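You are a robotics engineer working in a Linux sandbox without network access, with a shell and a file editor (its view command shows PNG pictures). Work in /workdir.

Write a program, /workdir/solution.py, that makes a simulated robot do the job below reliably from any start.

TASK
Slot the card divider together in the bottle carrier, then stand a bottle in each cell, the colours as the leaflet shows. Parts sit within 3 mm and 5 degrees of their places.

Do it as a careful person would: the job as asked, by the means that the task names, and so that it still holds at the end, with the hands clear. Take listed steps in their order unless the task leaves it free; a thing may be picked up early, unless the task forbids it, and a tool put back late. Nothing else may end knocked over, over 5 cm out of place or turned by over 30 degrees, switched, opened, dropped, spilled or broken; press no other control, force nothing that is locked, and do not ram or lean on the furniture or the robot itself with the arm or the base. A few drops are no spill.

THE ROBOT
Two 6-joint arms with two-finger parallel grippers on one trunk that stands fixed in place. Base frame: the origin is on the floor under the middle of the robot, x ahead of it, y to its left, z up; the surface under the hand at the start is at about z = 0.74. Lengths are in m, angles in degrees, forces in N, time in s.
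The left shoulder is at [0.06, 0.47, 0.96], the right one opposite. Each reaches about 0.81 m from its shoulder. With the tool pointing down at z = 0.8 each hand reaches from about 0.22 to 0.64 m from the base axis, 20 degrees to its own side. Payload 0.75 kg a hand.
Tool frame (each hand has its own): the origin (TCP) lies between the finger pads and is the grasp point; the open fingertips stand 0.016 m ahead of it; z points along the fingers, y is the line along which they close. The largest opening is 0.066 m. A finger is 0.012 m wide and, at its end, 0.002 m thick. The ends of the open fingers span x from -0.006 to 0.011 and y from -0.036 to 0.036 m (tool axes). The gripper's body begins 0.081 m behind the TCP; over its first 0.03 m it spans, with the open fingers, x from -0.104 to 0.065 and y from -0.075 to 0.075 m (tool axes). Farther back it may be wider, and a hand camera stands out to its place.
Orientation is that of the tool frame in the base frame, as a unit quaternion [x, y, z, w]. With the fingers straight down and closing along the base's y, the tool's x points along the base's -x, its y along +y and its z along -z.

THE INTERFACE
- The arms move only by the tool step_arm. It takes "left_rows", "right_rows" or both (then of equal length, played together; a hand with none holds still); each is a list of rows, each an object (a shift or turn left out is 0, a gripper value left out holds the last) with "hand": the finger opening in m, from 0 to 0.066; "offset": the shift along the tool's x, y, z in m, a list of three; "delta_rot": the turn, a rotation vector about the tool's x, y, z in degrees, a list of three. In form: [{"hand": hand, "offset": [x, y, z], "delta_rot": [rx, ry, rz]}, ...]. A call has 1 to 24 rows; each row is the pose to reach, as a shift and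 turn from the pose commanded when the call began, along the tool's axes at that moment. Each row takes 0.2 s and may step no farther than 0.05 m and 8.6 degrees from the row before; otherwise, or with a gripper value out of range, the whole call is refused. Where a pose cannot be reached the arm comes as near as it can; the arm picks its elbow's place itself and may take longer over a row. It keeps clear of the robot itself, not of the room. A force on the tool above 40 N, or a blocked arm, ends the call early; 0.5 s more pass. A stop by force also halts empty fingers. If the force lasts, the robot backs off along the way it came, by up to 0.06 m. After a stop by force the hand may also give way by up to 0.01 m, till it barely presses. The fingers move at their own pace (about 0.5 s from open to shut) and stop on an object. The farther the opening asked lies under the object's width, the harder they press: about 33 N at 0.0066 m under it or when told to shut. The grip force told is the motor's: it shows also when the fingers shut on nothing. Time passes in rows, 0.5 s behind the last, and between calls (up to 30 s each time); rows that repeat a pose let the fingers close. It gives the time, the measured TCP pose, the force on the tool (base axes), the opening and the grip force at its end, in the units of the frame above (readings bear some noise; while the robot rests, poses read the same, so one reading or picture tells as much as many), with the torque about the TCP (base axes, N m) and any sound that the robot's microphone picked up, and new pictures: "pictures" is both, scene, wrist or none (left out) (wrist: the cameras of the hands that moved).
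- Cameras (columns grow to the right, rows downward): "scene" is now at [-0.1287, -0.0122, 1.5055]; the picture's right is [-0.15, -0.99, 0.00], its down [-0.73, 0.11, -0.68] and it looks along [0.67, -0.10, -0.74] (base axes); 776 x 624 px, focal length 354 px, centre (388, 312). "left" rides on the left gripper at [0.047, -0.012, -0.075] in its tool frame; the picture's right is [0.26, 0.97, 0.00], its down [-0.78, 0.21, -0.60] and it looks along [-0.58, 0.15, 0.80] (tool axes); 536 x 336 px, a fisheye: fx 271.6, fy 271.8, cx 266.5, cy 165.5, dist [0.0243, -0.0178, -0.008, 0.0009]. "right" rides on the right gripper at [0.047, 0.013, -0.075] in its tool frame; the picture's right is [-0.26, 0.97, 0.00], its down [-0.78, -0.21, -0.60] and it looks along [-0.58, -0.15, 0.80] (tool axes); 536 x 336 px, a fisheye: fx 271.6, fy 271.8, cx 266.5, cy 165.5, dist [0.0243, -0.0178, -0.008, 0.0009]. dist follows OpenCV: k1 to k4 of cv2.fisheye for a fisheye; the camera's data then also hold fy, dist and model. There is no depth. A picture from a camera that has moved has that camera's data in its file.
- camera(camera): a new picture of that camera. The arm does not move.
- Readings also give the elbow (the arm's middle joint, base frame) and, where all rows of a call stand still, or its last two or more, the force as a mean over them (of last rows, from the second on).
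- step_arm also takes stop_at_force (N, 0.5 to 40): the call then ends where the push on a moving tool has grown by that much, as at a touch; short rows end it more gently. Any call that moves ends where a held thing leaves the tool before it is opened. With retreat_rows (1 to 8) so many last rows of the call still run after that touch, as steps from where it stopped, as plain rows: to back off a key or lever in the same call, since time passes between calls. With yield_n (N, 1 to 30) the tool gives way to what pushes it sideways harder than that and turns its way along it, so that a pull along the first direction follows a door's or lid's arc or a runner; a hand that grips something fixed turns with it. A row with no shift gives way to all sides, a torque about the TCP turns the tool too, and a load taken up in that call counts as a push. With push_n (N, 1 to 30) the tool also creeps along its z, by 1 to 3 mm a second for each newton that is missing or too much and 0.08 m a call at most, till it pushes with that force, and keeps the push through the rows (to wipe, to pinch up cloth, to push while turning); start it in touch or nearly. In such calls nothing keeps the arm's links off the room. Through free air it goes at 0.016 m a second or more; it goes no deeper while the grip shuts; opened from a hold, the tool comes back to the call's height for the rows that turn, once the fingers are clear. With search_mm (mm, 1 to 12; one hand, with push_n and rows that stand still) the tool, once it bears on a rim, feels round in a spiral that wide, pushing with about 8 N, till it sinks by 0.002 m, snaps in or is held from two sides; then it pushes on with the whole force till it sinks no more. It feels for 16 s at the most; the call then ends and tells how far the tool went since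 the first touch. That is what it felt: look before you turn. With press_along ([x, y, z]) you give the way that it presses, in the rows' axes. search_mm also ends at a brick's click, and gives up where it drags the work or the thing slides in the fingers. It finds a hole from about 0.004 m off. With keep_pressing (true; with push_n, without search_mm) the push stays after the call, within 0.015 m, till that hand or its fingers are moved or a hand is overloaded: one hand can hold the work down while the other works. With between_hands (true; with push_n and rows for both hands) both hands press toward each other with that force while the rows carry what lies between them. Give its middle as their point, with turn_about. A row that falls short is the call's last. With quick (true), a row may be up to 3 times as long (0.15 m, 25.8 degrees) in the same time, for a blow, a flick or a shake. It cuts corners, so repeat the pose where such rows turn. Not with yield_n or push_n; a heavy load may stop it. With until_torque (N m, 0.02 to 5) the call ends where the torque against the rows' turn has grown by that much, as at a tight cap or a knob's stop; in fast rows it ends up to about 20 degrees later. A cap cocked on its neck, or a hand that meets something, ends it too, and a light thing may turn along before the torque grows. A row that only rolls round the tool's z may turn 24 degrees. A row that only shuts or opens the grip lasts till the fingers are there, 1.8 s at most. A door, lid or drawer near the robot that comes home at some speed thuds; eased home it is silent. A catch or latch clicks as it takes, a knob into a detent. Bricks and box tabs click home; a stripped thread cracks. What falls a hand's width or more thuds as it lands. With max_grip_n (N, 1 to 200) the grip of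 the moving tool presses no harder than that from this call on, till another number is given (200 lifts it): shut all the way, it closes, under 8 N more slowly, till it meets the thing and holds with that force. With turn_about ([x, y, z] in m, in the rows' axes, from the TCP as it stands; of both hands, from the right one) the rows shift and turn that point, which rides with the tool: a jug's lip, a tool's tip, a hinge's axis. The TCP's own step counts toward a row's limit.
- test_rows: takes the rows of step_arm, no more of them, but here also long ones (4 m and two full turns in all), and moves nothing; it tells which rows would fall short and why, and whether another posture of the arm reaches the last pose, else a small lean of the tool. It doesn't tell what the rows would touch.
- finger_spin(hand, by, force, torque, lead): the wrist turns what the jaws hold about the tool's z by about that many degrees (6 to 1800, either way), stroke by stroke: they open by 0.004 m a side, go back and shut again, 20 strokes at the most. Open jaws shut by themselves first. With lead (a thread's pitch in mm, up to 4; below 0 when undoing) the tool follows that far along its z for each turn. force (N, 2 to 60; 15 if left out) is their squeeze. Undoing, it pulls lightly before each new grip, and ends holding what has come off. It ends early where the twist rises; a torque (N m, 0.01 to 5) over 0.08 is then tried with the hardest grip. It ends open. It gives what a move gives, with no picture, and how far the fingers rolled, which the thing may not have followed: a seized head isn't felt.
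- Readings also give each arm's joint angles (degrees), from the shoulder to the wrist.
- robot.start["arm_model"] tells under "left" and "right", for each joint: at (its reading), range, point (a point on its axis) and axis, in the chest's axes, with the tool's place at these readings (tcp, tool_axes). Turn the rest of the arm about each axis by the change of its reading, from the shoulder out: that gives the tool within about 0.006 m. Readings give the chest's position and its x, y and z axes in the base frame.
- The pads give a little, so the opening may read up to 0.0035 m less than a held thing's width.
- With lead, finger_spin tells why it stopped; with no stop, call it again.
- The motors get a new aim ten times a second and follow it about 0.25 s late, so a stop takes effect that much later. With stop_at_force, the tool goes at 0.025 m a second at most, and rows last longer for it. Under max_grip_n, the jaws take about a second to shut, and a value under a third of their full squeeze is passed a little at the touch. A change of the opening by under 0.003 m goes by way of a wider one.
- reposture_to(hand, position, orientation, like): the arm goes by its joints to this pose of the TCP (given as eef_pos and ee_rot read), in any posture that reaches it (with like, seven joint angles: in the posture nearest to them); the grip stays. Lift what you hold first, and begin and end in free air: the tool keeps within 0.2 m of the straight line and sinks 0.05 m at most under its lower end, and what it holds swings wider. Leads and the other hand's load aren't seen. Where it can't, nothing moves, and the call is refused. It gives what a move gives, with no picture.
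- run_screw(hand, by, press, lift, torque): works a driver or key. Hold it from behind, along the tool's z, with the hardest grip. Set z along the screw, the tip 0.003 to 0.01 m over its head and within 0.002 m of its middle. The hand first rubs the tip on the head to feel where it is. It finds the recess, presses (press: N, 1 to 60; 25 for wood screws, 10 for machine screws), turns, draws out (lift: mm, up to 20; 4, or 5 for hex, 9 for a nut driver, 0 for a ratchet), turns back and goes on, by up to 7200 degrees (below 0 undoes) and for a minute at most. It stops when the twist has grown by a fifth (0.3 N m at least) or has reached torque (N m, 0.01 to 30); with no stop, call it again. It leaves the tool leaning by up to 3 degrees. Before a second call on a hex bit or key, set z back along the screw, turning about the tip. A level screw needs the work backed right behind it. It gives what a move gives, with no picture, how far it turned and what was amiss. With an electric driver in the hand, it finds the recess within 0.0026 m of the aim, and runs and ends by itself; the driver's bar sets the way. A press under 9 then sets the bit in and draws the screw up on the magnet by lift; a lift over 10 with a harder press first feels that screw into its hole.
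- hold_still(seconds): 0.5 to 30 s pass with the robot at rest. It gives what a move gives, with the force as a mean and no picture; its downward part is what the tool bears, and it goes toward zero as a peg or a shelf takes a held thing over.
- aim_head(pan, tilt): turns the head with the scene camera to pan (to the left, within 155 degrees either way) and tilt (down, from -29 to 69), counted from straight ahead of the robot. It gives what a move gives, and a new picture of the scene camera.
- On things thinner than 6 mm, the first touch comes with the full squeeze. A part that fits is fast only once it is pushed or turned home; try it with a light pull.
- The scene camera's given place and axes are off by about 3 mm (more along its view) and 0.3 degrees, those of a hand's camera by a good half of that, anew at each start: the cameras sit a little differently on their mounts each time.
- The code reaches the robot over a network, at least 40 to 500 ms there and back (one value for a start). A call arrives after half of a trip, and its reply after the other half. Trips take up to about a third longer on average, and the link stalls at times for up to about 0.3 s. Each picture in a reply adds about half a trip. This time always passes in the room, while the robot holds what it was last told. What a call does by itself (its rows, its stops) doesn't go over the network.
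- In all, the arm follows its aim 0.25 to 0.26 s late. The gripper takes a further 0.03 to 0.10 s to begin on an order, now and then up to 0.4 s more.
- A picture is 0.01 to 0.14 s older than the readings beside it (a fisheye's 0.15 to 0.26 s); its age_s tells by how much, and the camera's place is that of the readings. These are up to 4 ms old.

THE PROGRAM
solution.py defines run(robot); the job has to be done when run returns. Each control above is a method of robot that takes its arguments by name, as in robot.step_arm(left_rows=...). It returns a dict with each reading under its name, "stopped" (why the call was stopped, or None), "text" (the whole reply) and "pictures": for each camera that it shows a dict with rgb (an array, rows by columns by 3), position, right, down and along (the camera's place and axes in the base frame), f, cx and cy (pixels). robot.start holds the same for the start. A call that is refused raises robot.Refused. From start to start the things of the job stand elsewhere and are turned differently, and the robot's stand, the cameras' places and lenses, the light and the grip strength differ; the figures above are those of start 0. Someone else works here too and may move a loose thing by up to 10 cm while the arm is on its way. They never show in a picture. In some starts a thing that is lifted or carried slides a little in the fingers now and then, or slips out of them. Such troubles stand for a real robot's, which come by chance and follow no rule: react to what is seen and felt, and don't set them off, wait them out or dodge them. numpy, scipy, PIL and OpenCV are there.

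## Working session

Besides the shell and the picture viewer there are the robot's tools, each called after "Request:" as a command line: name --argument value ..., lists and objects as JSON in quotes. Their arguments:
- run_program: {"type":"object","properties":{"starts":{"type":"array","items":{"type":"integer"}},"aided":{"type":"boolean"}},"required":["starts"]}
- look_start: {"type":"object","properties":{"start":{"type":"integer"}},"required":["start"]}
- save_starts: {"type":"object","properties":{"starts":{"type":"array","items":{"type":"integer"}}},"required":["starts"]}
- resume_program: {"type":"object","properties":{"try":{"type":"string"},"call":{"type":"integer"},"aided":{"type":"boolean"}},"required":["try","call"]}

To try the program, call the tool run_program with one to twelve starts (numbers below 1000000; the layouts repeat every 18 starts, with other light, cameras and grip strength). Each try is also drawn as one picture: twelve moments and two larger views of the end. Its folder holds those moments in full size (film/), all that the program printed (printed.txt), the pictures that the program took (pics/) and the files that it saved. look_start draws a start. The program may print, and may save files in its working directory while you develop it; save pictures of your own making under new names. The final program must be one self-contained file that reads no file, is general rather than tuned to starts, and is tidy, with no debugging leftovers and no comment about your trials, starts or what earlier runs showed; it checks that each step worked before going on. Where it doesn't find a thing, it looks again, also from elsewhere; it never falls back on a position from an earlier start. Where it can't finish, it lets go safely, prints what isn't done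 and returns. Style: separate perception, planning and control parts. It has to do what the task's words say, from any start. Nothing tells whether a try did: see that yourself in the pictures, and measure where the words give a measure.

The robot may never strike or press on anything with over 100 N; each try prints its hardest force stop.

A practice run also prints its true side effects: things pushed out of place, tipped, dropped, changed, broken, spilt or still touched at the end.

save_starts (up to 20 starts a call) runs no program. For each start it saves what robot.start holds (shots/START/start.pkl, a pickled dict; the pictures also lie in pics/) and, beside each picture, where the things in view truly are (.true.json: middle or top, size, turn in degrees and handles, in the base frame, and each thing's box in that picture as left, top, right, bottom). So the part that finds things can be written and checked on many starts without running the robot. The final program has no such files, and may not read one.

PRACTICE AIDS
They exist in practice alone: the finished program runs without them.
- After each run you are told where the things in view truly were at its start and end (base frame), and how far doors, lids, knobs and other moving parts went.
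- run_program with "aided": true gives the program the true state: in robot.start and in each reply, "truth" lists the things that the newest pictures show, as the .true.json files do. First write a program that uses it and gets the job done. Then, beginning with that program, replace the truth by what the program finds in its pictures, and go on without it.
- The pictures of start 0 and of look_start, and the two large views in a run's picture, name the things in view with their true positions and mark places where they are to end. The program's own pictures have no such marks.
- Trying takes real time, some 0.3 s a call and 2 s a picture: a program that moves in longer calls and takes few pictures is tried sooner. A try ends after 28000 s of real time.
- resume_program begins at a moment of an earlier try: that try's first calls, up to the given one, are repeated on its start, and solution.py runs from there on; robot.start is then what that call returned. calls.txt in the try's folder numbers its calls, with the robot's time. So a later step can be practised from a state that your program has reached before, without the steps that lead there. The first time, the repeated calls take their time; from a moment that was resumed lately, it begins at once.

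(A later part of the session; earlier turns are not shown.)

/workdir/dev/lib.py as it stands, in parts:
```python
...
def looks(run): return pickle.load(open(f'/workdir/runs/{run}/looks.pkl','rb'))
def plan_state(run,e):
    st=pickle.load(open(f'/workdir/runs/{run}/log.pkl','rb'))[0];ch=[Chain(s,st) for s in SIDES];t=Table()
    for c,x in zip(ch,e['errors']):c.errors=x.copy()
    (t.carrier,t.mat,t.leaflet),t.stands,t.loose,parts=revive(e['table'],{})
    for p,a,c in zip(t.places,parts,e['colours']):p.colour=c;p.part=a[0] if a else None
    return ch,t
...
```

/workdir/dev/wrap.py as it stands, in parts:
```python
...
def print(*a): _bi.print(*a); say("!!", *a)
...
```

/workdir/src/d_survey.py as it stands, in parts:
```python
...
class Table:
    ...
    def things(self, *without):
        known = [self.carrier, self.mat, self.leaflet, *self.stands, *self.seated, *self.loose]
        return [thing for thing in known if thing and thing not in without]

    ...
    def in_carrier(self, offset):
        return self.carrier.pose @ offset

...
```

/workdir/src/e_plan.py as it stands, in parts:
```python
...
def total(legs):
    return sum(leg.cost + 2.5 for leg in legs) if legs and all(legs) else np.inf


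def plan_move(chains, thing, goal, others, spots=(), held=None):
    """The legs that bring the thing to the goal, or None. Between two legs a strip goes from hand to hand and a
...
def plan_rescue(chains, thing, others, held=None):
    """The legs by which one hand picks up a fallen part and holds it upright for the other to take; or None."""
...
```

```bash
cd /workdir; sed -n 170,504p src/e_plan.py
```

```text
# ======================================================================================================================
# Planning: which hand takes a thing how, and by way of where
# ======================================================================================================================

RISES = np.array([0, 0.03, 0.06, 0.095, 0.125, 0.162])
TILTS = np.array([12, 20, 28, 35, 42, 48, 54, 59, 63, 67, 72]) * DEG
FINGERTIP = 0.016 * Z
# How far the fingers open round a thing: outside the carrier, in it, and where it lies.
OPENING_OUTSIDE = {"long": 0.022, "short": 0.022, "bottle": 0.036}
OPENING_INSIDE = {"long": 0.016, "short": 0.016, "bottle": 0.029}
OPENING_FALLEN = {"long": 0.048, "short": 0.054, "bottle": 0.054}
OVER_CARD = 7 * MM


@dataclass(eq=False)
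class Station:
    """How an arm stands at a thing: the thing's pose, the tool's in the thing's frame, the joints at each rise."""
    chain: Chain
    pose: np.ndarray
    grasp: np.ndarray
    joints: np.ndarray
    opening: float = 0.0
    cost: float = 0.0

    def swept(self, opening):
        return arm_balls(self.chain, self.joints, hand_balls(opening))


@dataclass
class Leg:
    """One hand's share in moving a thing."""
    start: Station
    end: Station
    cost: float


def raised(chain, T, rise):
    """Tool poses moved up, and toward the shoulder as far as reach demands; and that distance."""
    T = shifted(T, np.multiply.outer(rise, Z))
    wrist = chain.wrist_offset(T)
    allowed = np.sqrt(np.maximum(LONGEST_SPAN ** 2 - wrist[..., 2] ** 2, 0))
    pull = np.maximum(np.linalg.norm(wrist[..., :2], axis=-1) - allowed, 0)
    return shifted(T, -pull[..., None] * unit(wrist * [1, 1, 0])), pull


def grasps_for(kind):
    """Tool poses in the thing's frame, and their costs. For the sake of reach, a cap may be held nearer to the
    fingertips, and the long strip near its end or just pinched there."""
    def fan(point, tilts, cost, setback=0.0):
        return pose(point, tool_rotation(0.0, tilts)) @ pose(-setback * Z), cost + ((tilts / DEG - 35) / 20) ** 2

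    if kind == "bottle":
        fans = [fan([0, 0, 0.128], TILTS, 0), fan([0, 0, 0.128], TILTS[3:], 1.5, 0.008)]
    elif kind == "short":
        fans = [fan([-0.029, 0, 0.072], TILTS, 0)]
    else:
        fans = [fan([-0.025, 0, 0.072], TILTS, 0), fan([-0.075, 0, 0.072], TILTS[3:], 4),
                fan([-0.07, 0, 0.075], TILTS[:5], 4, FINGERTIP[2])]
    return tuple(map(np.concatenate, zip(*fans)))


def grasps_for_fallen(kind):
    """As grasps_for: round a bottle's body; or over the edge of a strip's tab, a fingertip before the slot."""
    leans, rolls = np.mgrid[-48:49:12, 0:181:180].reshape(2, -1) * DEG
    if kind == "bottle":
        holds = [([0, 0, height], 0.0, setback, 150 * setback + 30 * abs(height - 0.055))
                 for height in (0.025, 0.055, 0.075) for setback in (3 * MM, 10 * MM)]
    else:
        edge = STRIP_HEIGHT / 2 + np.sign(SLOTS[kind][0, 2] - STRIP_HEIGHT / 2) * (STRIP_HEIGHT / 2 + 3 * MM)
        beside = MM + OPENING_FALLEN[kind] / 2
        holds = [([side * (x + beside), -OVER_CARD, edge], np.pi / 2, FINGERTIP[2], 1 - x / PITCH)
                 for x in SLOTS[kind][:, 0] if x >= 0 for side in (-1, 1)]
        leans = leans * 0.8
    return (np.concatenate([pose(point, tool_rotation(azimuth, np.pi / 2 + leans, rolls)) @ pose(-setback * Z)
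                            for point, azimuth, setback, _ in holds]),
            np.concatenate([cost + (leans / DEG / 20) ** 2 for *_, cost in holds]))


def presses_on(kind):
    """As grasps_for: the fingertips just over a lying strip, at its middle or, for the sake of reach, near its edge."""
    x, z, azimuths, tilts = np.mgrid[-1:2, -1:2, 0:360:30, 10:71:15].reshape(4, -1)
    aside = np.c_[x, 0 * x, z] * (SIZE[kind] / 2 - 0.016)
    face = pose(aside + [0, -OVER_CARD, STRIP_HEIGHT / 2], rot(X, np.pi / 2))
    return (face @ pose(rotation=tool_rotation(azimuths * DEG, tilts * DEG)) @ pose(-FINGERTIP),
            (tilts / 30) ** 2 + 100 * np.linalg.norm(aside, axis=1))


def bite(kind, grasps):
    """How far the fingertips reach below the thing's top."""
    return SIZE[kind][2] - grasps[..., 2, 3] - grasps[..., 2, :3] @ FINGERTIP


def ways_round(kind, T):
    """The poses in which the thing looks the same."""
    turns = 36 if kind == "bottle" else 2
    return T @ pose(rotation=rot(Z, np.arange(turns) * 2 * np.pi / turns))


def ways_to_take(thing):
    """As ways_round; a strip may also be taken by fingers that lean across it. These aim a little beyond the strip,
    since it pushes them back and would bind in its stand if it leaned with them."""
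    poses = ways_round(thing.kind, thing.pose)
    if thing.kind == "bottle":
        return poses
    leans = np.r_[0, mirrored(np.arange(3, 19, 1.5)[:, None], 0).ravel()] * DEG
    hinge = Z * (STRIP_HEIGHT + 5 * MM)
    return (poses[:, None] @ pose(hinge, rot(X, leans)) @ pose(-hinge)).reshape(-1, 4, 4)


def find_stations(chain, kind, poses, choices, room, opening, straight, rises=RISES):
    """The best station for each grasp and each way that the wrist is rolled. The hand must be able to go straight
    up by `straight`, and the thing has to be clear of the room above that."""
    grasps, grasp_costs = choices
    T, pull = raised(chain, (poses[:, None] @ grasps)[:, :, None], rises)
    q = chain.solve(T)
    across = np.linalg.norm(poses[:, :3, 2] - poses[0, :3, 2], axis=1)
    wrench = np.outer(across, bite(kind, grasps))
    able = workable(chain, q).all(-1) & ~pull[..., rises <= straight].any(-1) & (wrench < 2.3 * MM)
    way, grasp = np.nonzero(able & (np.abs(np.diff(q, axis=-2)) < 1).all((-1, -2)))
    q, pull = q[way, grasp], pull[way, grasp]
    gap = room.clearance(*arm_balls(chain, q, hand_balls(opening))).min(-1)
    for index in np.unique(grasp):
        load = arm_balls(chain, q[grasp == index][:, rises > straight], load_balls(kind, inverse(grasps[index])))
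        drawn_in = pull[grasp == index][:, rises > straight] > 0
        gap[grasp == index] = np.minimum(gap[grasp == index],
                                         np.where(drawn_in, room.clearance(*load), 1).min(-1, initial=1))
    cost = (grasp_costs[grasp] + across[way] / DEG + 8 * wrench[way, grasp] / MM + np.exp((0.008 - gap) / 0.004)
            + np.exp((36 * DEG - q[:, rises <= straight, 2].min(-1)) / (8 * DEG)) + 10 * pull[:, -1]
            + np.exp((20 * DEG - q[..., 4].min(-1)) / (8 * DEG)) + np.exp((q[:, 0, 1] - 66 * DEG) / (2 * DEG))
            + np.exp((np.abs(q[..., 5]).max(-1) - 168 * DEG) / (5 * DEG)) + 0.2 * np.abs(np.pi - np.abs(q[:, 0, 5])))
    return {(grasp[k], q[k, 0, 5] > 0): Station(chain, poses[way[k]], grasps[grasp[k]], q[k], opening, cost[k])
            for k in np.argsort(-cost) if gap[k] > 3 * MM}


def all_legs(starts, ends):
    """The pairs of stations with one grasp, the cheapest first."""
    return sorted((Leg(a, b, a.cost + b.cost + 0.2 * travel(a.joints[-1], b.joints[-1]))
                   for (grasp, _), a in starts.items() for (other_grasp, _), b in ends.items() if grasp == other_grasp),
                  key=lambda leg: leg.cost)


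def best_leg(kind, starts, ends):
    """The cheapest leg or None; a bottle is not swung round to the wrist's other roll."""
    return next((leg for leg in all_legs(starts, ends)
                 if kind != "bottle" or leg.start.joints[0, 5] * leg.end.joints[0, 5] > 0), None)


def total(legs):
    return sum(leg.cost + 2.5 for leg in legs) if legs and all(legs) else np.inf


def plan_move(chains, thing, goal, others, spots=(), held=None):
    """The legs that bring the thing to the goal, or None. Between two legs a strip goes from hand to hand and a
    bottle stands on one of the spots. `held` is the station of a hand that has the thing already."""
    if thing.fallen:
        rescue = plan_rescue(chains, thing, others, held)
        onward = rescue and plan_move(chains, replace(thing, fallen=False), goal, others, spots, rescue[1].start)
        return onward and [rescue[0], *onward]
    kind, room, choices = thing.kind, Room(others), grasps_for(thing.kind)
    if held:
        choices = np.r_[choices[0], [held.grasp]], np.r_[choices[1], 0]

    def stations(poses):
        inside = overlaps(Thing(kind, poses[0]), [other for other in others if other.kind == "carrier"])
        opening, straight = (OPENING_INSIDE[kind], RISES[3]) if inside else (OPENING_OUTSIDE[kind], RISES[1])
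        return {chain: {key: station for key, station
                        in find_stations(chain, kind, poses, choices, room, opening, straight).items()
                        if not inside or kind == "bottle" or bite(kind, station.grasp) > 0.012} for chain in chains}

    def legs(starts, ends):
        return [best_leg(kind, starts[chain], ends[chain]) for chain in starts]

    starts = ({held.chain: {(len(choices[0]) - 1, held.joints[0, 5] > 0): held}} if held
              else stations(ways_to_take(thing)))
    if not any(starts.values()):
        return None
    ends = stations(ways_round(kind, goal))
    plans = [[leg] for leg in legs(starts, ends)]
    if min(map(total, plans)) > 6 and any(ends.values()):
        if kind == "bottle":
            vias = [stations(ways_round(kind, spot)) for spot in spots]
        else:
            vias = [{chain: meeting(chain, kind, choices, room, x, y) for chain in chains}
                    for x in (0.34, 0.42) for y in (-0.05, 0.05)]
        plans += [[first, second] for via in vias for first in legs(starts, via) for second in legs(via, ends)
                  if first and second and (kind == "bottle" or first.end.chain is not second.start.chain)]
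    best = min(plans, key=total)
    return best if total(best) < np.inf else None


def meeting(chain, kind, choices, room, x, y):
    """Stations at a strip that is held up across the table, each hand keeping to its own end."""
    T = on_table(x, y, -np.sign(chain.shoulder[1]) * np.pi / 2, RISES[-1] + 0.01)
    stations = find_stations(chain, kind, T[None], choices, room, OPENING_OUTSIDE[kind], 1.0, RISES[:3])
    return {key: station for key, station in stations.items() if carry(station.grasp, -0.1 * Z)[0] < -0.078}


def plan_rescue(chains, thing, others, held=None):
    """The legs by which one hand picks up a fallen part and holds it upright for the other to take; or None."""
    kind, room, opening, plans = thing.kind, Room(others), OPENING_FALLEN[thing.kind], []
    choices = (held.grasp[None], np.zeros(1)) if held else grasps_for_fallen(kind)
    for giver, taker in itertools.permutations(chains, 2):
        if held:
            starts = {(0, True): held} if held.chain is giver else {}
        else:
            starts = find_stations(giver, kind, ways_round(kind, thing.pose), choices, room, opening, RISES[1])
        # The giving hand points toward the other arm's side, so that the arms do not cross.
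        yaws = -np.sign(giver.shoulder[1]) * np.arange(30, 91, 15) * DEG - heading(choices[0][0, :3, 2])
        for x, height in itertools.product((0.36, 0.46), (0.2, 0.3)) if starts else ():
            ends = find_stations(giver, kind, on_table(x, 0, yaws, height), choices, room, opening, 1.0, RISES[:3])
            for leg in all_legs(starts, ends)[:4]:
                beside = Room(others, arm_balls(giver, leg.end.joints[0], hand_balls(opening)))
                takings = find_stations(taker, kind, ways_round(kind, leg.end.pose), grasps_for(kind), beside,
                                        OPENING_OUTSIDE[kind], 1.0, RISES[:3])
                plans += [[leg, Leg(taking, taking, taking.cost)] for taking in takings.values()]
    return min(plans, key=total, default=None)


def slides(strip, others):
    """The poses to which a lying strip can slide without running into anything; first those that are near, have room
    round them and lie toward the robot."""
    normal = strip.pose[:3, 1] * np.copysign(1, strip.pose[2, 1])
    sinking = Z * (TABLE + SIZE[strip.kind][1] / 2 - strip.middle[2])
    flattening = unit(np.cross(normal, Z)) * np.arccos(min(normal[2], 1))
    balls, rated = load_balls(strip.kind, np.eye(4)), []
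    for length, azimuth in itertools.product((0.05, 0.08, 0.12, 0.17, 0.23), np.arange(24) * 15 * DEG):
        twist = np.r_[rot(Z, azimuth) @ X * length + sinking, flattening]
        poses = [twisted(strip.pose, share * twist, strip.middle) for share in np.linspace(0, 1, 12)]
        centres = np.array([carry(T, balls[:, :3]) for T in poses])
        gaps = np.transpose([Room([other], level=0).clearance(centres, balls[:, 3]) for other in others])
        in_area = ((centres[-1, :, :2] > WORK_AREA[0]) & (centres[-1, :, :2] < WORK_AREA[1])).all()
        if in_area and gaps[-1].min() > 0 and (gaps > np.minimum(gaps[0], 0) - MM).all():
            rated.append((length + twist[0] / 2 - 3 * min(gaps[-1].min(), 0.03), poses[-1]))
    return [T for _, T in sorted(rated, key=lambda pair: pair[0])]


def plan_drag(chains, strip, others):
    """The leg by which a hand draws a lying strip over the table to where it can be picked up; or None."""
    def stations(chain, T):
        return find_stations(chain, strip.kind, ways_round(strip.kind, T), presses_on(strip.kind), Room(others),
                             OPENING_INSIDE[strip.kind], RISES[1])

    starts = {chain: stations(chain, strip.pose) for chain in chains}
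    for goal in slides(strip, others) if any(starts.values()) else ():
        legs = [leg for chain in chains if starts[chain] for leg in all_legs(starts[chain], stations(chain, goal))]
        if legs and total(plan_rescue(chains, replace(strip, pose=goal), others)) < 20:
            return min(legs, key=lambda leg: leg.cost)
    return None


def free_spots(things):
    """Places on the table with room round a bottle, those that both arms reach best first."""
    spots = np.mgrid[0.27:0.66:0.03, -0.54:0.4:0.03, TABLE:TABLE + 1].reshape(3, -1).T
    column = spots[:, None] + np.outer([0, 0.06, 0.12], Z)
    spots = spots[Room(things, level=0).clearance(column, np.array([0.01, 0.035, 0.035])) > 0.03]
    return [pose(spot) for spot in spots[np.argsort(np.hypot(spots[:, 0] - 0.06, np.abs(spots[:, 1]) + 0.47))]]


def spread_out(spots, count):
    return [thing.pose for thing in apart([Thing("bottle", spot) for spot in spots], 0.07)[:count]]


def plan_filling(chains, table, place, relays, without=()):
    """The loose part for a place, and its legs. Of like parts, one farther left goes to a place farther left."""
    parts = sorted((part for part in table.loose if place.takes(part)), key=lambda part: part.pose[1, 3])
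    if place.kind == "bottle" and any(other.colour == place.colour and other.offset[0, 3] > place.offset[0, 3]
                                      for other in table.open_places):
        parts.reverse()
    options = []
    for rank, part in enumerate(parts):
        legs = plan_move(chains, part, table.in_carrier(place.offset), table.things(part, *without), relays)
        options.append((total(legs) + 4 * rank, part, legs))
        if options[-1][0] < 4 * rank + 8:
            break
    return min(options, key=lambda option: option[0], default=(0, None, None))[1:]


def plan_aside(chains, table, thing, spots, held=None):
    """The legs that put a thing down well away from the carrier and the strips, or None. What a hand holds already
    may have to go nearer to them."""
    busy, others = [table.carrier, *table.stands], table.things(thing)
    spots = [spot for spot in spots
             if flat_distance(spot, thing.pose) > 0.05 and has_room(replace(thing, pose=spot), others, 0)]
    for least, most in [(0.26, np.inf), (0.2, 0.26), (0.0, 0.2)][:3 if held else 1]:
        zone = [spot for spot in spots if least < min(flat_distance(spot, other.pose) for other in busy) <= most]
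        legs = min((plan_move(chains, thing, spot, others, held=held) for spot in spread_out(zone, 5)),
                   key=total, default=None)
        if legs:
            return legs
    return None


def walled_in_later(chains, table):
    """The loose bottles that will be much harder to get at once the carrier is full."""
    def cost(bottle, others):
        found = [find_stations(chain, "bottle", ways_to_take(bottle), grasps_for("bottle"), Room(others),
                               OPENING_OUTSIDE["bottle"], RISES[1]) for chain in chains]
        return min((station.cost for stations in found for station in stations.values()), default=np.inf)

    bottles = table.standing_bottles
    full = table.things(*bottles) + [Thing("bottle", table.in_carrier(cell.offset)) for cell in table.cells]
    return [bottle for bottle in bottles if cost(bottle, full) > cost(bottle, table.things(bottle)) + 5]


def plan_step(chains, table, spots, load=None, held=None):
    """The thing to move next, its place (None for a bottle that is only put aside) and its legs; or None.
    What a hand holds comes first, then a fallen bottle, what stands amiss in the carrier or would get walled in."""
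    place, relays = table.open_places[0], spread_out(spots, 6)
    for part in [load] if load else table.loose:
        legs = part.fallen and part.kind == "bottle" and plan_rescue(chains, part, table.things(part), held)
        if legs:
            return part, None, legs
    urgent = [load] if load else [part for part in table.loose if overlaps(part, [table.carrier])]
    for first in urgent or (walled_in_later(chains, table) if place.kind == "bottle" else []):
        legs = place.takes(first) and plan_move(chains, first, table.in_carrier(place.offset), table.things(first),
                                                relays, held)
        if legs:
            return first, place, legs
        legs = first.kind == "bottle" and plan_aside(chains, table, first, spots, held)
        if legs:
            return first, None, legs
    if urgent:
        return None
    part, legs = plan_filling(chains, table, place, relays)
    if total(legs) > 8:
        bottles = table.standing_bottles
        free_part, free_legs = plan_filling(chains, table, place, relays, bottles)
        if total(free_legs) < total(legs) - 5:
            swept = joined([station.swept(station.opening) for leg in free_legs for station in (leg.start, leg.end)])
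            gaps = {bottle: Room([bottle], level=0).clearance(*swept) for bottle in bottles if bottle is not free_part}
            for bottle in sorted((bottle for bottle in gaps if gaps[bottle] < 0.01), key=gaps.get):
                aside = plan_aside(chains, table, bottle, spots)
                if aside:
                    return bottle, None, aside
    return (part, place, legs) if legs else None
```

```bash
cd /workdir/dev; cat lib.py; cat r5.py; cat replay.py; cat x/drop.py x/strips.py; cat build.sh; ls x
```

```text
import glob,pickle,sys,time,json
for _f in sorted(glob.glob(__import__('os').environ.get('SRC','/workdir/src')+'/*.py')): exec(compile(open(_f).read(),_f,'exec'))
np.set_printoptions(precision=2,suppress=True,linewidth=200)
U=np.r_[[MM]*3,[DEG]*3]
def paint(view,things,others=(),sc=1,mask=True,text=''):
    im=np.clip(view.colours*120,0,255).astype(np.uint8)[...,::-1]
    im=cv2.resize(im,None,fx=sc,fy=sc,interpolation=cv2.INTER_CUBIC)
    if mask:
        m=cv2.resize(view.lens.mask(view.opening).astype(np.uint8),None,fx=sc,fy=sc)
        cv2.drawContours(im,cv2.findContours(m,cv2.RETR_LIST,cv2.CHAIN_APPROX_SIMPLE)[0],-1,(255,128,0),1)
    for t in things:
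        o=Outline(view,t,list({*things,*others}),t.top)
        for (u,v),h in zip(o.pixels,o.hits()):
            cv2.circle(im,(int(((u+.5)*sc-.5)*16),int(((v+.5)*sc-.5)*16)),12,(0,255,255) if h>.5 else (0,0,255),-1,cv2.LINE_AA,4)
    cv2.putText(im,text,(5,15),0,.5,(0,255,255))
    return im
def tile(ims,cols,out='/workdir/dev/a.png'):
    h=max(i.shape[0] for i in ims);w=max(i.shape[1] for i in ims)
    ims=[cv2.copyMakeBorder(i,0,h-i.shape[0],0,w-i.shape[1],0) for i in ims]
    while len(ims)%cols: ims.append(np.zeros_like(ims[0]))
    cv2.imwrite(out,np.vstack([np.hstack(ims[i:i+cols]) for i in range(0,len(ims),cols)]))
KIND={'long divider strip':'long','short divider strip':'short','miniature bottle':'bottle','bottle carrier':'carrier'}
def layout(i):
    seen={}
    for f in glob.glob(f'/workdir/shots/{i%18}/pics/*.true.json'):
        for t in json.load(open(f))['things']:
            if t['name'] in KIND:seen[tuple(t['centre'])]=Thing(KIND[t['name']],on_table(*t['centre'][:2],t['yaw']*DEG,.002*('carr' in t['name'])))
    return list(seen.values())
import os
GAIN=float(os.environ.get('GAIN',1))
def spoil(im,f):
    if GAIN==1:return im
    g=GAIN**(.5 if 'scene' in f else 1)
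    return np.clip(im*g+np.random.default_rng(0).normal(0,2.5*(GAIN<1),im.shape),0,255).astype(np.uint8)
def revive(x,ids=None):
    if ids is None:
        ids={'o':[]}
        if isinstance(x,list):ids['o']=revive(x[3] if len(x)==5 else x[1],ids)
    if isinstance(x,list):return [revive(y,ids) for y in x]
    if x['T']=='play':return Play(revive(x['members'],ids),x['spread'],x['pivot'])
    if id(x) not in ids:
        if x['T']=='thing':ids[id(x)]=Thing(x['kind'],x['pose'],x['colour'])
        else:
            L=Lens.__new__(Lens);L.__dict__.update(x['lens'],masks={});v=ids[id(x)]=View(spoil(cv2.imread(x['file'])[...,::-1],x['file']),L,x['pose'],ids['o'],x['balls'],x['opening']);v.file=x['file']
    return ids[id(x)]
def looks(run): return pickle.load(open(f'/workdir/runs/{run}/looks.pkl','rb'))
def plan_state(run,e):
    st=pickle.load(open(f'/workdir/runs/{run}/log.pkl','rb'))[0];ch=[Chain(s,st) for s in SIDES];t=Table()
    for c,x in zip(ch,e['errors']):c.errors=x.copy()
    (t.carrier,t.mat,t.leaflet),t.stands,t.loose,parts=revive(e['table'],{})
    for p,a,c in zip(t.places,parts,e['colours']):p.colour=c;p.part=a[0] if a else None
    return ch,t
def last_survey(run):
    run,n=(run+':99999').split(':')[:2];e=[e for e in looks(run) if e['what']=='parts' and e['n']<=int(n)][-1]
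    views,others,scene=revive(e['args']);log=pickle.load(open(f'/workdir/runs/{run}/log.pkl','rb'))[1][:e['n']];truth={}
    k=max(i for i,c in enumerate(log) if c[0]=='aim_head')
    for t in [t for c in log[k:] if isinstance(c[2],dict) for t in c[2].get('truth') or []]:
        if t['name'] in KIND and 'carr' not in t['name']:
            truth={k:v for k,v in truth.items() if v['name']!=t['name'] or np.linalg.norm(np.subtract(k,t['centre']))>.015};truth[tuple(t['centre'])]=t
    return views,others,scene,list(truth.values())
from r2 import *
from multiprocessing import Pool
def f(k):
    rng=np.random.default_rng(k);L=layout(k);car=next(t for t in L if t.kind=='carrier');cx,cy=car.pose[:2,3];out=[];T=Table()
    for n,p in enumerate(T.places[:4]):
        o=scene(cx,cy)+[Thing(q.kind,car.pose@q.offset) for q in T.places[:n]];r=[]
        for _ in range(2):
            s=lying(p.kind,.38,cy+rng.uniform(.15,.35),rng.uniform(0,6.3));l=plan_move(ch,s,car.pose@p.offset,o)
            r.append(''.join(x.start.chain.side[0] for x in l)+'%d'%total(l) if l else '--' if plan_rescue(ch,s,o) else 'x')
        out.append(r)
    return k,round(cx,3),round(cy,2),out
with Pool() as p:
    for r in p.map(f,range(18)):print(*r)
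"""replay.py RUN...: replays a run with its own solution.py and stores every locate()/take_stock() input in RUN/looks.pkl"""
import sys,pickle,cv2,types,numpy as np,os
class Stop(BaseException):pass
class Replay:
    class Refused(Exception):pass
    def __init__(s,run): s.run=run;s.start,s.log=pickle.load(open(run+'/log.pkl','rb'));s.i=0;s.n=0;s.names=sorted((f for f in os.listdir(run+'/pics') if f.endswith('png') and not f.startswith('000')),key=lambda f:int(f.split('_')[0]))
    def __getattr__(s,name):
        def call(**k):
            if s.i>=min(len(s.log),int(os.environ.get("UPTO",99999))) or s.log[s.i][0]!=name: print('diverged',s.i,name);raise Stop
            o=s.log[s.i][2];s.i+=1
            if isinstance(o,str):raise s.Refused(o)
            s.n+=1;o=dict(o,pictures={c:dict(p) for c,p in o['pictures'].items()})
            for c,p in o['pictures'].items():
                f=f'/workdir/{s.run}/pics/'+s.names.pop(0);assert c in f;p['rgb']=cv2.imread(f)[...,::-1].copy();s.last=f
            return o
        return call
for run in sys.argv[1:]:
    m=types.ModuleType('sol');sys.modules['sol']=m;exec(compile(open(run+'/solution.py').read(),'sol','exec'),m.__dict__);R=Replay(run);out=[]
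    vi=m.View.__init__
    def init(s,*a,vi=vi,**k):vi(s,*a,**k);s.file=R.last
    m.View.__init__=init
    def dump(x,ids):
        if isinstance(x,(list,tuple)):return [dump(y,ids) for y in x]
        if isinstance(x,m.Play):return dict(T='play',members=dump(x.members,ids),spread=x.spread.copy(),pivot=x.pivot.copy())
        if id(x) not in ids:
            ids[id(x)]=dict(T='thing',kind=x.kind,pose=x.pose.copy(),colour=x.colour) if isinstance(x,m.Thing) else dict(T='view',file=x.file,pose=x.pose.copy(),balls=x.balls,opening=x.opening,lens={k:v for k,v in vars(x.lens).items() if k!='masks'})
        return ids[id(x)]
    loc=m.locate
    def locate(*a,loc=loc,**k):
        e=dict(n=R.n,what='look',args=dump(a[:5],{}),truth=list(m._D.fresh),carrier=dump(m._D.job.table.carrier,{}));e['ok']=loc(*a,**k);e['after']=dump(a[:5],{});out.append(e);return e['ok']
    m.locate=locate
    fp=m.Table.take_stock
    def take_stock(t,views,*a,fp=fp):
        out.append(dict(n=R.n,what='parts',args=dump([views,t.things(*t.loose),m._D.job.scene],{}),truth=[t for e in R.log[max(R.i-90,0):R.i] if isinstance(e[2],dict) for t in e[2].get('truth') or []]));return fp(t,views,*a)
    m.Table.take_stock=take_stock
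    def plan_step(chains,t,*a,ps=m.plan_step):
        out.append(dict(n=R.n,what='plan',errors=[c.errors.copy() for c in chains],spots=a[0],table=dump([[t.carrier,t.mat or t.carrier,t.leaflet],t.stands,t.loose,[[p.part] if p.part else [] for p in t.places]],{}),colours=[p.colour for p in t.places]));return ps(chains,t,*a)
    m.plan_step=plan_step
    so=sys.stdout;sys.stdout=open(os.devnull,'w')
    try:m.run(R,'/tmp/replay.txt',None);sys.stdout=so
    except Stop:sys.stdout=so;print(run,'diverged at',R.n,'of',len(R.log))
    pickle.dump(out,open(run+'/looks.pkl','wb'));print(run,len(out),[e['n'] for e in out if not e.get('ok',1)])
# dev only: lets go of chosen loads on their way, to practise the recovery
class _Drop: rng = None; takes = 0; doomed = lambda thing: False; left = None
def _took(r, b, arm, thing, *a, **k):
    _Drop.left = None
    if not overlaps(thing, [_D.job.table.carrier]) and _Drop.doomed(thing): _Drop.left = int(_Drop.rng.integers(7, 26)) + 7 * (thing.kind in STRIPS)
_wrap(globals(), "close_on", _took)
class _Dropper:
    def __init__(s, r): s.r, s.start, s.Refused = r, r.start, r.Refused
    def __getattr__(s, name): return getattr(s.r, name)
    def step_arm(s, **k):
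        key = next(a for a in k if a.endswith("_rows")); rows = k[key]; arm = _D.job.rig.arms[key[0] == "r"]
        if not arm.load or _Drop.left is None: return s.r.step_arm(**k)
        if _Drop.left >= len(rows): _Drop.left -= len(rows); return s.r.step_arm(**k)
        rows = rows[:min(_Drop.left, 19) + 1]; _Drop.left = None
        rows = rows[:-1] + [dict(rows[-1], hand=min(arm.opening + 0.008, .066))] * 3 + [dict(rows[-1], hand=0.0)]
        return dict(s.r.step_arm(**{key: rows}), stopped="dev drop")
_run3 = run
def run(robot, *a):
    _Drop.rng = np.random.default_rng(int(abs(sum(robot.start["left_eef_pos"]) + 7 * sum(robot.start["pictures"]["scene"]["position"])) * 1e5))
    _run3(_Dropper(robot) if not a else robot, *a)
MOST_TROUBLES = 5
_work0 = Job.work
def _work(job):
    n = Counter()
    def doomed(t):
        fresh = not t.fallen and t.pose[2, 3] < TABLE + .01
        n[t.kind] += fresh
        return fresh and n[t.kind] <= 1
    _Drop.doomed = doomed
    class _Next(BaseException): pass
    def nxt(r, b, *a):
        if job.table.places[3].part: raise _Next
    _wrap(Job, "step", nxt)
    try: _work0(job)
    except _Next: print("DIVIDER OK")
Job.work = _work
Job.finish = lambda job: None
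#!/bin/bash
# build.sh [extra dev files]: development build; build.sh final: the plain program
cd /workdir
if [ "$1" = final ]; then cat src/*.py > solution.py; else cat src/*.py dev/wrap.py "$@" > solution.py; fi
python3 -c "import ast;ast.parse(open('solution.py').read())" && wc -l solution.py
base.py
drop.py
e1.py
e2.py
e3.py
few.py
long.py
r205.py
rescue.py
resumed.py
scatter.py
strips.py
```

```bash
cd /workdir; export OMP_NUM_THREADS=1; for s in 300 306 307; do echo == $s; grep -n "PLAN\|Trouble\|DRAG\|SEAT" runs/027_start$s/trace.txt | cut -c1-200 | head -30; done; (UPTO=135 timeout 500 python3 dev/replay.py runs/027_start300) ; nproc
```

```text
== 300
53:[61 118s] PLAN 0.4s ('long strip', array([594. , 183.9, 740. ]), 'long grooves', [('left', 42, 2.1)])
62:[72 154s] PLAN 0.1s ('long strip', array([592.1, 185. , 900.6]), 'long grooves', [('left', 42, 1.6)])
64:[73 159s] !! Trouble: the left arm stopped: dev drop.
95:[102 210s] PLAN 2.0s None
96:[102 210s] DRAG 1.4s [458.6 -90.8 786.4] normal [-0.4  0.2 -0.9] None
97:[102 210s] !! Trouble: no way to fill the long grooves.
127:[129 273s] PLAN 2.1s None
128:[129 273s] DRAG 1.5s [458.5 -90.7 786.7] normal [ 0.4 -0.2  0.9] None
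129:[129 273s] !! Trouble: no way to fill the long grooves.
159:[158 347s] PLAN 2.0s None
160:[158 347s] DRAG 1.4s [458.4 -90.7 786.4] normal [-0.4  0.2 -0.9] None
161:[158 347s] !! Trouble: no way to fill the long grooves.
191:[186 415s] PLAN 1.9s None
192:[186 415s] DRAG 1.3s [458.5 -90.7 786.5] normal [ 0.4 -0.2  0.9] None
193:[186 415s] !! Trouble: no way to fill the long grooves.
223:[216 496s] PLAN 1.9s None
224:[216 496s] DRAG 1.3s [458.4 -90.8 786.6] normal [ 0.4 -0.2  0.9] None
225:[216 496s] !! Trouble: no way to fill the long grooves.
== 306
53:[60 114s] PLAN 0.4s ('long strip', array([598. , 279.5, 740. ]), 'long grooves', [('left', 35, 0.9)])
62:[71 148s] !! Trouble: the left arm stopped: dev drop.
94:[99 192s] PLAN 0.4s ('long strip', array([598.7, 278.6, 740. ]), 'long grooves', [('left', 35, 0.9)])
103:[109 212s] PLAN 0.1s ('long strip', array([597.5, 277.5, 902.9]), 'long grooves', [('left', 35, 0.5)])
121:[127 238s] SEAT long strip long grooves 0.6 [-0.8  0.   0.6] err[-0.3 -0.   0.1] lean 0.7/0
122:[127 238s] PLAN 0.2s ('short strip', array([457.6, 200.1, 740. ]), 'middle slot', [('left', 35, 1.3)])
132:[139 263s] PLAN 0.1s ('short strip', array([456.9, 201.2, 900.3]), 'middle slot', [('left', 35, 0.7)])
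136:[142 270s] !! Trouble: the left arm stopped: dev drop.
222:[227 468s] !! Trouble: no part found for the left slot.
278:[280 600s] PLAN 0.1s None
279:[280 600s] DRAG 1.1s [457.   -0.5 830.8] normal [-0. -1.  0.] None
280:[280 600s] !! Trouble: no way to fill the middle slot.
363:[359 798s] !! Trouble: no part found for the left slot.
446:[435 991s] !! Trouble: no part found for the left slot.
529:[512 1200s] !! Trouble: no part found for the left slot.
== 307
53:[61 128s] PLAN 0.4s ('long strip', array([591.2, 281.3, 740. ]), 'long grooves', [('left', 35, 0.8)])
62:[72 163s] PLAN 0.1s ('long strip', array([590.6, 282.2, 901.2]), 'long grooves', [('left', 35, 0.4)])
64:[73 166s] !! Trouble: the left arm stopped: dev drop.
96:[101 216s] PLAN 0.4s ('long strip', array([555.7, 156.9, 740. ]), 'long grooves', [('left', 35, 0.8)])
106:[112 240s] PLAN 0.2s ('long strip', array([554.3, 158.1, 897.6]), 'long grooves', [('left', 35, 0.4)])
127:[132 272s] SEAT long strip long grooves 0.7 [-0.9  0.  -0. ] err[ 0.4 -0.9 -0.5] lean 0.4/0
128:[132 272s] PLAN 0.1s ('short strip', array([450.5, 200.4, 740. ]), 'middle slot', [('left', 35, 1.4)])
137:[143 299s] PLAN 0.1s ('short strip', array([449.1, 203.1, 900.4]), 'middle slot', [('left', 35, 0.8)])
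140:[146 310s] !! Trouble: the left arm stopped: dev drop.
170:[176 368s] PLAN 0.2s ('short strip', array([450.3, 270.8, 740. ]), 'middle slot', [('left', 35, 1.9)])
179:[188 408s] PLAN 0.1s ('short strip', array([450.5, 270.4, 900.1]), 'middle slot', [('left', 35, 0.8)])
202:[212 446s] SEAT short strip middle slot 0.5 [-0.2  0.2 -0.2] err[ 0.6 -0.8 -0.7] lean 0.3/0
203:[212 446s] PLAN 0.3s ('short strip', array([450.2, 341. , 740. ]), 'right slot', [('left', 42, 4.3)])
212:[222 466s] PLAN 0.1s ('short strip', array([448.9, 342.3, 899.9]), 'right slot', [('left', 42, 2.3)])
236:[246 504s] SEAT short strip right slot 0.3 [-0.   0.1 -0. ] err[ 0.8  0.2 -0.5] lean 0.2/0
237:[246 504s] PLAN 0.0s None
238:[246 504s] DRAG 0.6s [560.6  -8.8 773.9] normal [-0.5  0.  -0.9] None
239:[246 504s] !! Trouble: no way to fill the left slot.
269:[279 573s] PLAN 0.0s None
270:[279 573s] DRAG 0.5s [563.   -9.3 773.9] normal [-0.5  0.  -0.9] None
271:[279 573s] !! Trouble: no way to fill the left slot.
298:[307 638s] PLAN 0.0s None
299:[307 638s] DRAG 0.6s [563.1  -8.9 773.4] normal [-0.5  0.  -0.9] None
300:[307 638s] !! Trouble: no way to fill the left slot.
327:[335 705s] PLAN 0.0s None
328:[335 705s] DRAG 0.7s [563.1  -9.1 773.2] normal [ 0.5 -0.   0.9] None
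329:[335 705s] !! Trouble: no way to fill the left slot.
356:[363 770s] PLAN 0.0s None
357:[363 770s] DRAG 0.4s [563.   -8.8 773.5] normal [ 0.5 -0.   0.9] None
358:[363 770s] !! Trouble: no way to fill the left slot.
runs/027_start300 diverged at 135 of 216
runs/027_start300 44 []
1
```

```bash
cd /workdir/dev; export OMP_NUM_THREADS=1; cat > r11.py <<'E'
from lib import *
run='027_start300'
e=[e for e in looks(run) if e['what']=='plan'][-1]
ch,t=plan_state(run,e)
s=next(p for p in t.loose if p.kind=='long');s.fallen=True
print(s.pose)
r=plan_rescue(ch,s,t.things(s));print('rescue',total(r))
if r:
    print([ (l.start.chain.side,l.cost) for l in r])
    o=plan_move(ch,replace(s,fallen=False),t.in_carrier(t.places[0].offset),t.things(s),(),r[1].start);print('onward',total(o))
    o=plan_move(ch,replace(s,fallen=False),t.in_carrier(t.places[0].offset),t.things(s,*t.standing_bottles),(),r[1].start);print('onward free',total(o))
print('free rescue',total(plan_rescue(ch,s,t.things(s,*t.standing_bottles))))
print('no carrier',total(plan_rescue(ch,s,t.things(s,t.carrier))))
E
python3 r11.py; ls ../runs/027_start300 ../runs/027_start300/film; cat tile.py | head -20
```

```text
[[ 0.21  0.36 -0.91  0.5 ]
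 [-0.94 -0.2  -0.3  -0.08]
 [-0.28  0.91  0.3   0.77]
 [ 0.    0.    0.    1.  ]]
rescue 6.29705919618014
[('right', np.float64(1.0373444089081065)), ('left', np.float64(0.25971478727203257))]
onward inf
onward free 7.084331831293337
free rescue 6.29705919618014
no carrier 6.2711950554575
../runs/027_start300:
calls.txt
film
film.png
log.pkl
looks.pkl
pics
printed.txt
solution.py
trace.txt

../runs/027_start300/film:
00_0s.png
01_21s.png
02_53s.png
03_84s.png
04_111s.png
05_154s.png
06_193s.png
07_236s.png
08_302s.png
09_367s.png
10_438s.png
11_497s.png
import cv2,sys,numpy as np
# usage: tile.py out scale cols files...
out,sc,cols=sys.argv[1],float(sys.argv[2]),int(sys.argv[3])
ims=[]
for f in sys.argv[4:]:
    crop=None
    if ':' in f:
        f,c=f.split(':');crop=list(map(int,c.split(',')))
    im=cv2.imread(f)
    if crop: im=im[crop[1]:crop[3],crop[0]:crop[2]]
    im=cv2.resize(im,None,fx=sc,fy=sc,interpolation=cv2.INTER_CUBIC if sc>=1 else cv2.INTER_AREA)
    cv2.putText(im,f.split('/')[-1][:-4],(5,15),0,0.5,(0,255,255),1)
    ims.append(im)
h=max(i.shape[0] for i in ims);w=max(i.shape[1] for i in ims)
ims=[cv2.copyMakeBorder(i,0,h-i.shape[0],0,w-i.shape[1],0) for i in ims]
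while len(ims)%cols: ims.append(np.zeros_like(ims[0]))
cv2.imwrite(out,np.vstack([np.hstack(ims[i:i+cols]) for i in range(0,len(ims),cols)]))
```

```bash
cd /workdir; for r in 010_start12 011_start17 013_start32 018_start103 018_start114 027_start303; do echo == $r; grep -B4 "held thing left\|has left the" runs/$r/trace.txt | cut -c1-130; done; for r in 022_start202 022_start204 022_start205; do echo == $r; grep -n -B5 "left the tool" runs/$r/calls.txt | cut -c1-150; done
```

```text
== 010_start12
[174 379s]     mv l 1 free [420.9 171.2 812. ] e [ 0.2 -0.9 -0.4 -0.  -0.1 -0.3] F [0.2, 0.8, -1.1] q [-50.  28. 111.  58.  32.  8
[175 380s]     grip l 0.0 0.0017 e [ 0.5  0.3  0.5 -0.1  0.1  0.3] F [-1.3, 0.9, 0.4]
[176 383s]     mv l 11 free [421.5 170.6 974.1] e [ 0.6  0.3 -1.   0.1  0.2  0.1] F [0.1, 0.0, -2.4] q [-50.  10. 101.  34.  51. 1
[176 383s] PLAN 0.2s ('short strip', array([450.2, 170.9, 901. ]), 'right slot', [('left', 35, 1.1), ('right', 35, 1.8)])
[178 393s] STOP/SOUND stopped in row 13 (left hand): the held thing left the tool; the commanded pose is now the measured one []
[178 393s] !! Trouble: the left arm stopped: stopped in row 13 (left hand): the held thing left the tool; the commanded pose is no
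== 011_start17
[224 428s]     mv r 9 [ 541.4 -200.3  903. ] e [-0.4 -0.3  0.   0.1 -0.2  0.1] F [0.3, 0.3, 0.6] q [16. 38. 74. 44. 66. 84.]
[226 430s]   look True amber bottle [0.83] err[-2.7 -0.9 -0.5] lean 0.0/0 moved [-0.  -0.1 -0.6 -0.  -0.  -0. ] [-0.5 -0.9  0.   0
[227 432s]     mv r 5 [ 540.9 -201.2  868. ] e [-0.6 -0.8  1.1 -0.2 -0.1 -0.2] F [1.4, -0.1, 1.5] q [16. 40. 76. 46. 62. 80.]
[228 434s]     grip r 0.0 0.0181 e [-0.4  0.1 -1.4  0.   0.1  0.1] F [2.2, 1.4, -0.6]
[229 436s] STOP/SOUND stopped in row 8 (right hand): the held thing left the tool; the commanded pose is now the measured one []
[229 436s] !! Trouble: the right arm stopped: stopped in row 8 (right hand): the held thing left the tool; the commanded pose is n
--
[266 521s]     mv r 9 [ 524.1 -192.2  903. ] e [ 0.2 -0.7  0.4  0.1 -0.1 -0. ] F [-0.3, 0.2, 1.1] q [ 44.  31.  85. -51.  54. -92.
[268 522s]   look True amber bottle [0.88] err[-2.2  0.6 -0.5] lean 0.0/0 moved [-0.1 -0.1 -1.1 -0.  -0.   0. ] [-0.7  0.4  0.   0
[269 525s]     mv r 5 [ 523.4 -191.9  868. ] e [-0.3 -0.2  0.2  0.1  0.2 -0.1] F [1.6, 0.3, -0.1] q [ 44.  35.  87. -53.  51. -88.
[270 526s]     grip r 0.0 0.0175 e [-0.8 -0.2 -1.3 -0.2  0.1 -0. ] F [0.2, -0.2, -0.3]
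[271 529s] STOP/SOUND stopped in row 11 (right hand): the held thing left the tool; the commanded pose is now the measured one []
[271 529s] !! Trouble: the right arm stopped: stopped in row 11 (right hand): the held thing left the tool; the commanded pose is 
== 013_start32
[405 657s]     mv l 9 [303.4  87.4 903. ] e [ 0.1  0.6 -0.3  0.   0.1  0. ] F [0.6, -0.8, 1.6] q [-71.  19. 103.  45.  55.  85.]
[407 658s]   look True green bottle [0.78] err[-0.5 -0.3 -0.5] lean 0.0/0 moved [-0.   0.1 -1.   0.  -0.   0. ] [0.1 0.  0.  0.  0
[408 660s]     mv l 5 [303.5  87.4 868. ] e [ 0.5  0.4  0.4  0.  -0.   0.2] F [0.8, -0.7, 1.9] q [-71.  23. 105.  48.  51.  79.]
[409 661s]     grip l 0.0 0.0181 e [-0.2  0.7 -0.7  0.2 -0.   0.2] F [0.0, 0.3, -0.4]
[410 664s] STOP/SOUND stopped in row 10 (left hand): the held thing left the tool; the commanded pose is now the measured one []
[410 664s] !! Trouble: the left arm stopped: stopped in row 10 (left hand): the held thing left the tool; the commanded pose is no
== 018_start103
[396 772s]     mv l 9 [390.4   1.9 903. ] e [ 0.2 -0.8  0.1  0.2  0.2 -0.1] F [-0.3, -1.0, 2.1] q [-66.  35.  75.  38.  54. 108.]
[398 773s]   look True green bottle [0.8] err[-1.   0.7 -0.5] lean 0.0/0 moved [ 0.  -0.1 -0.4  0.   0.   0. ] [-0.3  0.8  0.   0.
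[399 775s]     mv l 5 [390.1   2.6 868. ] e [ 1.5  0.1 -0.2  0.1 -0.1  0.3] F [0.8, -0.3, 1.4] q [-66.  38.  78.  41.  50. 103.]
[400 776s]     grip l 0.0 0.019 e [-0.5  0.  -0.6  0.1  0.  -0.2] F [-0.1, 1.5, 0.3]
[401 779s] STOP/SOUND stopped in row 9 (left hand): the held thing left the tool; the commanded pose is now the measured one []
[401 779s] !! Trouble: the left arm stopped: stopped in row 9 (left hand): the held thing left the tool; the commanded pose is now
== 018_start114
[274 520s]     mv r 9 [ 515.3 -278.3  903. ] e [ 0.2  0.2  0.6 -0.   0.1  0.3] F [0.8, -0.2, 1.2] q [ 3. 31. 93. 61. 69. 63.]
[276 522s]   look True amber bottle [0.72] err[ 1.3 -0.2 -0.5] lean 0.0/0 moved [-0.1 -0.  -0.4 -0.  -0.  -0. ] [ 0.  -0.2  0.   0
[277 524s]     mv r 5 [ 515.3 -278.4  868. ] e [ 0.   0.   0.7 -0.1  0.1  0.4] F [0.2, 0.4, 1.3] q [ 3. 35. 94. 62. 67. 58.]
[278 525s]     grip r 0.0 0.0178 e [ 0.4  0.1 -0.   0.1 -0.  -0.1] F [0.0, 0.7, 0.8]
[279 527s] STOP/SOUND stopped in row 8 (right hand): the held thing left the tool; the commanded pose is now the measured one []
[279 527s] !! Trouble: the right arm stopped: stopped in row 8 (right hand): the held thing left the tool; the commanded pose is n
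== 027_start303
[289 812s]     mv l 10 [521.2 194.1 838.4] e [-1.1  0.2  0.2  0.1 -0.   0.1] F [-5.0, 2.2, 0.4] q [-32.  49.  56.   3.  81. 146.]
[290 813s]     grip l 0.0 0.0446 e [ 1.9  0.8 -0.  -0.1 -0.2  0.2] F [5.7, -3.2, 0.9]
[291 816s]     mv l 11 [ 518.6  197.3 1002. ] e [-0.6  0.5  6.5 -0.2 -0.3 -0. ] F [-2.2, 1.0, -1.6] q [-32.  48.  24.   4. 112. 15
[291 816s] PLAN 0.7s ('long strip', array([584.9, 125.7, 983.1]), 'long grooves', [('left', 90, 0.6), ('right', 28, 6.0), ('left',
[292 820s] STOP/SOUND stopped in row 12 (left hand): the held thing left the tool; the commanded pose is now the measured one []
[292 820s] !! Trouble: the left arm stopped: stopped in row 12 (left hand): the held thing left the tool; the commanded pose is no
== 022_start202
== 022_start204
== 022_start205
```

```bash
cd /workdir; ls runs/027_start306/pics | sed -n '60,100p' | tr '\n' ' '; sed -n 132,165p runs/027_start306/trace.txt | cut -c1-170
```

```text
110_right.png 114_left.json 114_left.png 118_left.json 118_left.png 121_left.json 121_left.png 125_left.json 125_left.png 128_left.json 128_left.png 139_left.json 139_left.png 140_right.json 140_right.png 145_left.json 145_left.png 146_right.json 146_right.png 152_left.json 152_left.png 153_right.json 153_right.png 158_left.json 158_left.png 161_left.json 161_left.png 179_scene.json 179_scene.png 180_scene.json 180_scene.png 183_right.json 183_right.png 186_right.json 186_right.png 192_right.json 192_right.png 195_right.json 195_right.png 200_left.json 200_left.png [139 263s] PLAN 0.1s ('short strip', array([456.9, 201.2, 900.3]), 'middle slot', [('left', 35, 0.7)])
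[140 266s]     mv l 10 [441.9  -0.8 978.7] e [-0.5  0.6 -1.3 -0.1  0.1  0.3] F [-3.4, 5.3, -1.3] q [-59.  40.  51.  28.  75. 116.]
[141 267s]     mv r 4 [ 480.9 -129.9  873.1] e [ 0.2  0.1 -1.   0.1  0.1 -0. ] F [3.8, 3.1, -1.4] q [ 31.  39.  72.  26.  67. -83.]
[142 270s] STOP/SOUND dev drop []
[142 270s] !! Trouble: the left arm stopped: dev drop.
[143 271s]     grip l 0.016 0.0159 e [ 0.5 -0.  -0.1  0.1 -0.2 -0.1] F [-0.2, -1.6, 1.4]
[145 273s]     mv r 5 [ 481.  -129.7  932. ] e [ 0.  -1.  -0.6 -0.2 -0.   0. ] F [0.1, -1.1, -1.2] q [ 31.  35.  67.  24.  75. -78.]
[148 280s]     mv l 26 [ 321.1  570.9 1076.2] e [ 1.6 -0.5 -0.5  0.  -0.2  0.1] F [3.2, 1.6, 1.9] q [ 20. -20. 108.  -0.  88. 111.]
[149 285s]     mv r 21 [ 316.1 -559.9 1077.2] e [ 0.9  0.4 -0.9 -0.   0.1 -0. ] F [3.0, -0.4, 0.9] q [-20. -20. 108.  -0.  88. -78.]
[151 286s]   look True carrier [0.97] true[0.465, -0.001]-90 off[ 6.7 -0.5  0.5] | long strip [0.81] err[-1.3 -0.   0.1] lean 0.7/1 moved [ 0.8 -0.4  0.   0.   0.   0. ]
[152 291s]     mv r 20 [ 453.6 -191.9 1028.3] e [-0.8  0.5 -0.3  0.1 -0.1 -0.1] F [-3.1, -2.4, -0.5] q [  39.   19.   71.   -9.   84. -137.]
[154 292s]   look True carrier [0.9] true[0.465, -0.001]-90 off[ 5.9 -0.3  0.5] | mat [0.94]  moved [-0.3  0.1  0.1  0.1  0.  -0. ] [-0.8  0.2  0.   0.   0.   0. ]
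[155 295s]     mv r 9 [ 626.9 -232.  1057.6] e [ 0.7 -1.3  0.8 -0.1  0.  -0. ] F [-2.4, -2.4, -0.4] q [  29.   33.   50.  -21.   67. -145.]
[157 296s]   look True carrier [0.83] true[0.465, -0.001]-90 off[ 5.7 -0.2  0.5] | mat [0.94]  moved [-0.   0.1 -0.1  0.  -0.  -0. ] [-0.2  0.1 -0.   0.   0.   0.1]
[160 308s]     mv r 49 [ 656.  -497.8 1057.6] e [ 1.3 -0.6  0.2 -0.4 -0.3  0.1] F [1.0, 1.0, 1.5] q [-11.  39.  40.  28.  83. 127.]
[162 309s]   look True carrier [0.7]  | mat [0.95]  moved [ 0.1 -0.1 -0.1 -0.  -0.1 -0. ] [ 0.  -0.1 -0.   0.   0.  -0. ]
[163 312s]     mv r 11 [ 429.4 -496.  1051.4] e [ 1.2 -1.3 -1.2  0.1  0.1  0.2] F [2.8, -0.7, 1.2] q [ -8. -11. 108.   9.  63. 156.]
[165 313s]   look True carrier [0.62]  | mat [0.93]  moved [-0.5 -0.  -0.2 -0.1  0.1  0.1] [ 0.3 -0.4  0.   0.   0.  -0.1]
[166 316s]     mv r 7 [ 315.5 -559.9 1077.3] e [ 0.5 -1.2  0.   0.2  0.2 -0. ] F [0.2, -0.5, -1.1] q [-20. -20. 108.   0.  88. 154.]
[167 318s]     mv l 11 [ 413.5  352.7 1026.8] e [-0.3  0.8  0.5 -0.   0.  -0. ] F [-2.5, 1.4, -0.9] q [-22.   3.  93.   6.  88.  83.]
[169 320s]   look True carrier [0.7] true[0.465, -0.001]-90 off[ 5.7 -0.1  0.5] | mat [0.92]  moved [ 0.4 -0.2  0.   0.  -0.1  0. ] [-0.3  0.5  0.   0.   0.   0.1]
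[171 328s]     mv l 33 [ 646.   282.6 1000.1] e [-0.7 -0.6  0.4  0.3 -0.   0.1] F [-5.7, 0.4, -1.4] q [ -3.  42.  51. -53.  76. -97.]
[173 329s]   look True carrier [0.78] true[0.465, -0.001]-90 off[ 6.2 -0.4  0.5] | mat [0.95]  moved [-0.9  0.2 -0.1  0.1  0.  -0.1] [ 0.5 -0.3  0.   0.   0.   0. ]
[175 340s]     mv l 47 [ 580.1   55.9 1047.9] e [-0.3 -0.2 -3.4  0.   0.2  0.1] F [4.2, -3.7, 0.6] q [-44.  37.  52.  27.  53. 141.]
[177 341s]   look True carrier [0.91] true[0.465, -0.001]-90 off[6.2 0.2 0.5] | mat [0.93]  moved [-0.3 -0.4 -0.5 -0.  -0.  -0. ] [-0.   0.7  0.   0.   0.   0. ]
[177 341s] PARTS 4.0s 7
[177 341s]     short strip [458.8 340.8] err[ 2.6  0.5 -0.5] lean 0.0/0
[177 341s]     short strip [457.8 270.9] err[ 1.6  0.7 -0.5] lean 0.0/0
[177 341s]     blue bottle [ 296.  -335.8] err[-2.1  1.  -0.5] lean 0.0/0
[177 341s]     blue bottle [ 358.9 -422.6] err[-3.3  0.2 -0.5] lean 0.0/0
[177 341s]     amber bottle [ 639.7 -169.6] err[-1.5 -1.9 -0.5] lean 0.0/0
[177 341s]     amber bottle [ 265.4 -213.9] err[-2.7 -0.1 -0.5] lean 0.0/0
[177 341s]     green bottle [ 541.2 -238.2] err[-1.  -0.4 -0.5] lean 0.0/0
[177 341s]     green bottle [ 478.9 -397.8] err[-2.2 -1.1 -0.5] lean 0.0/0
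```

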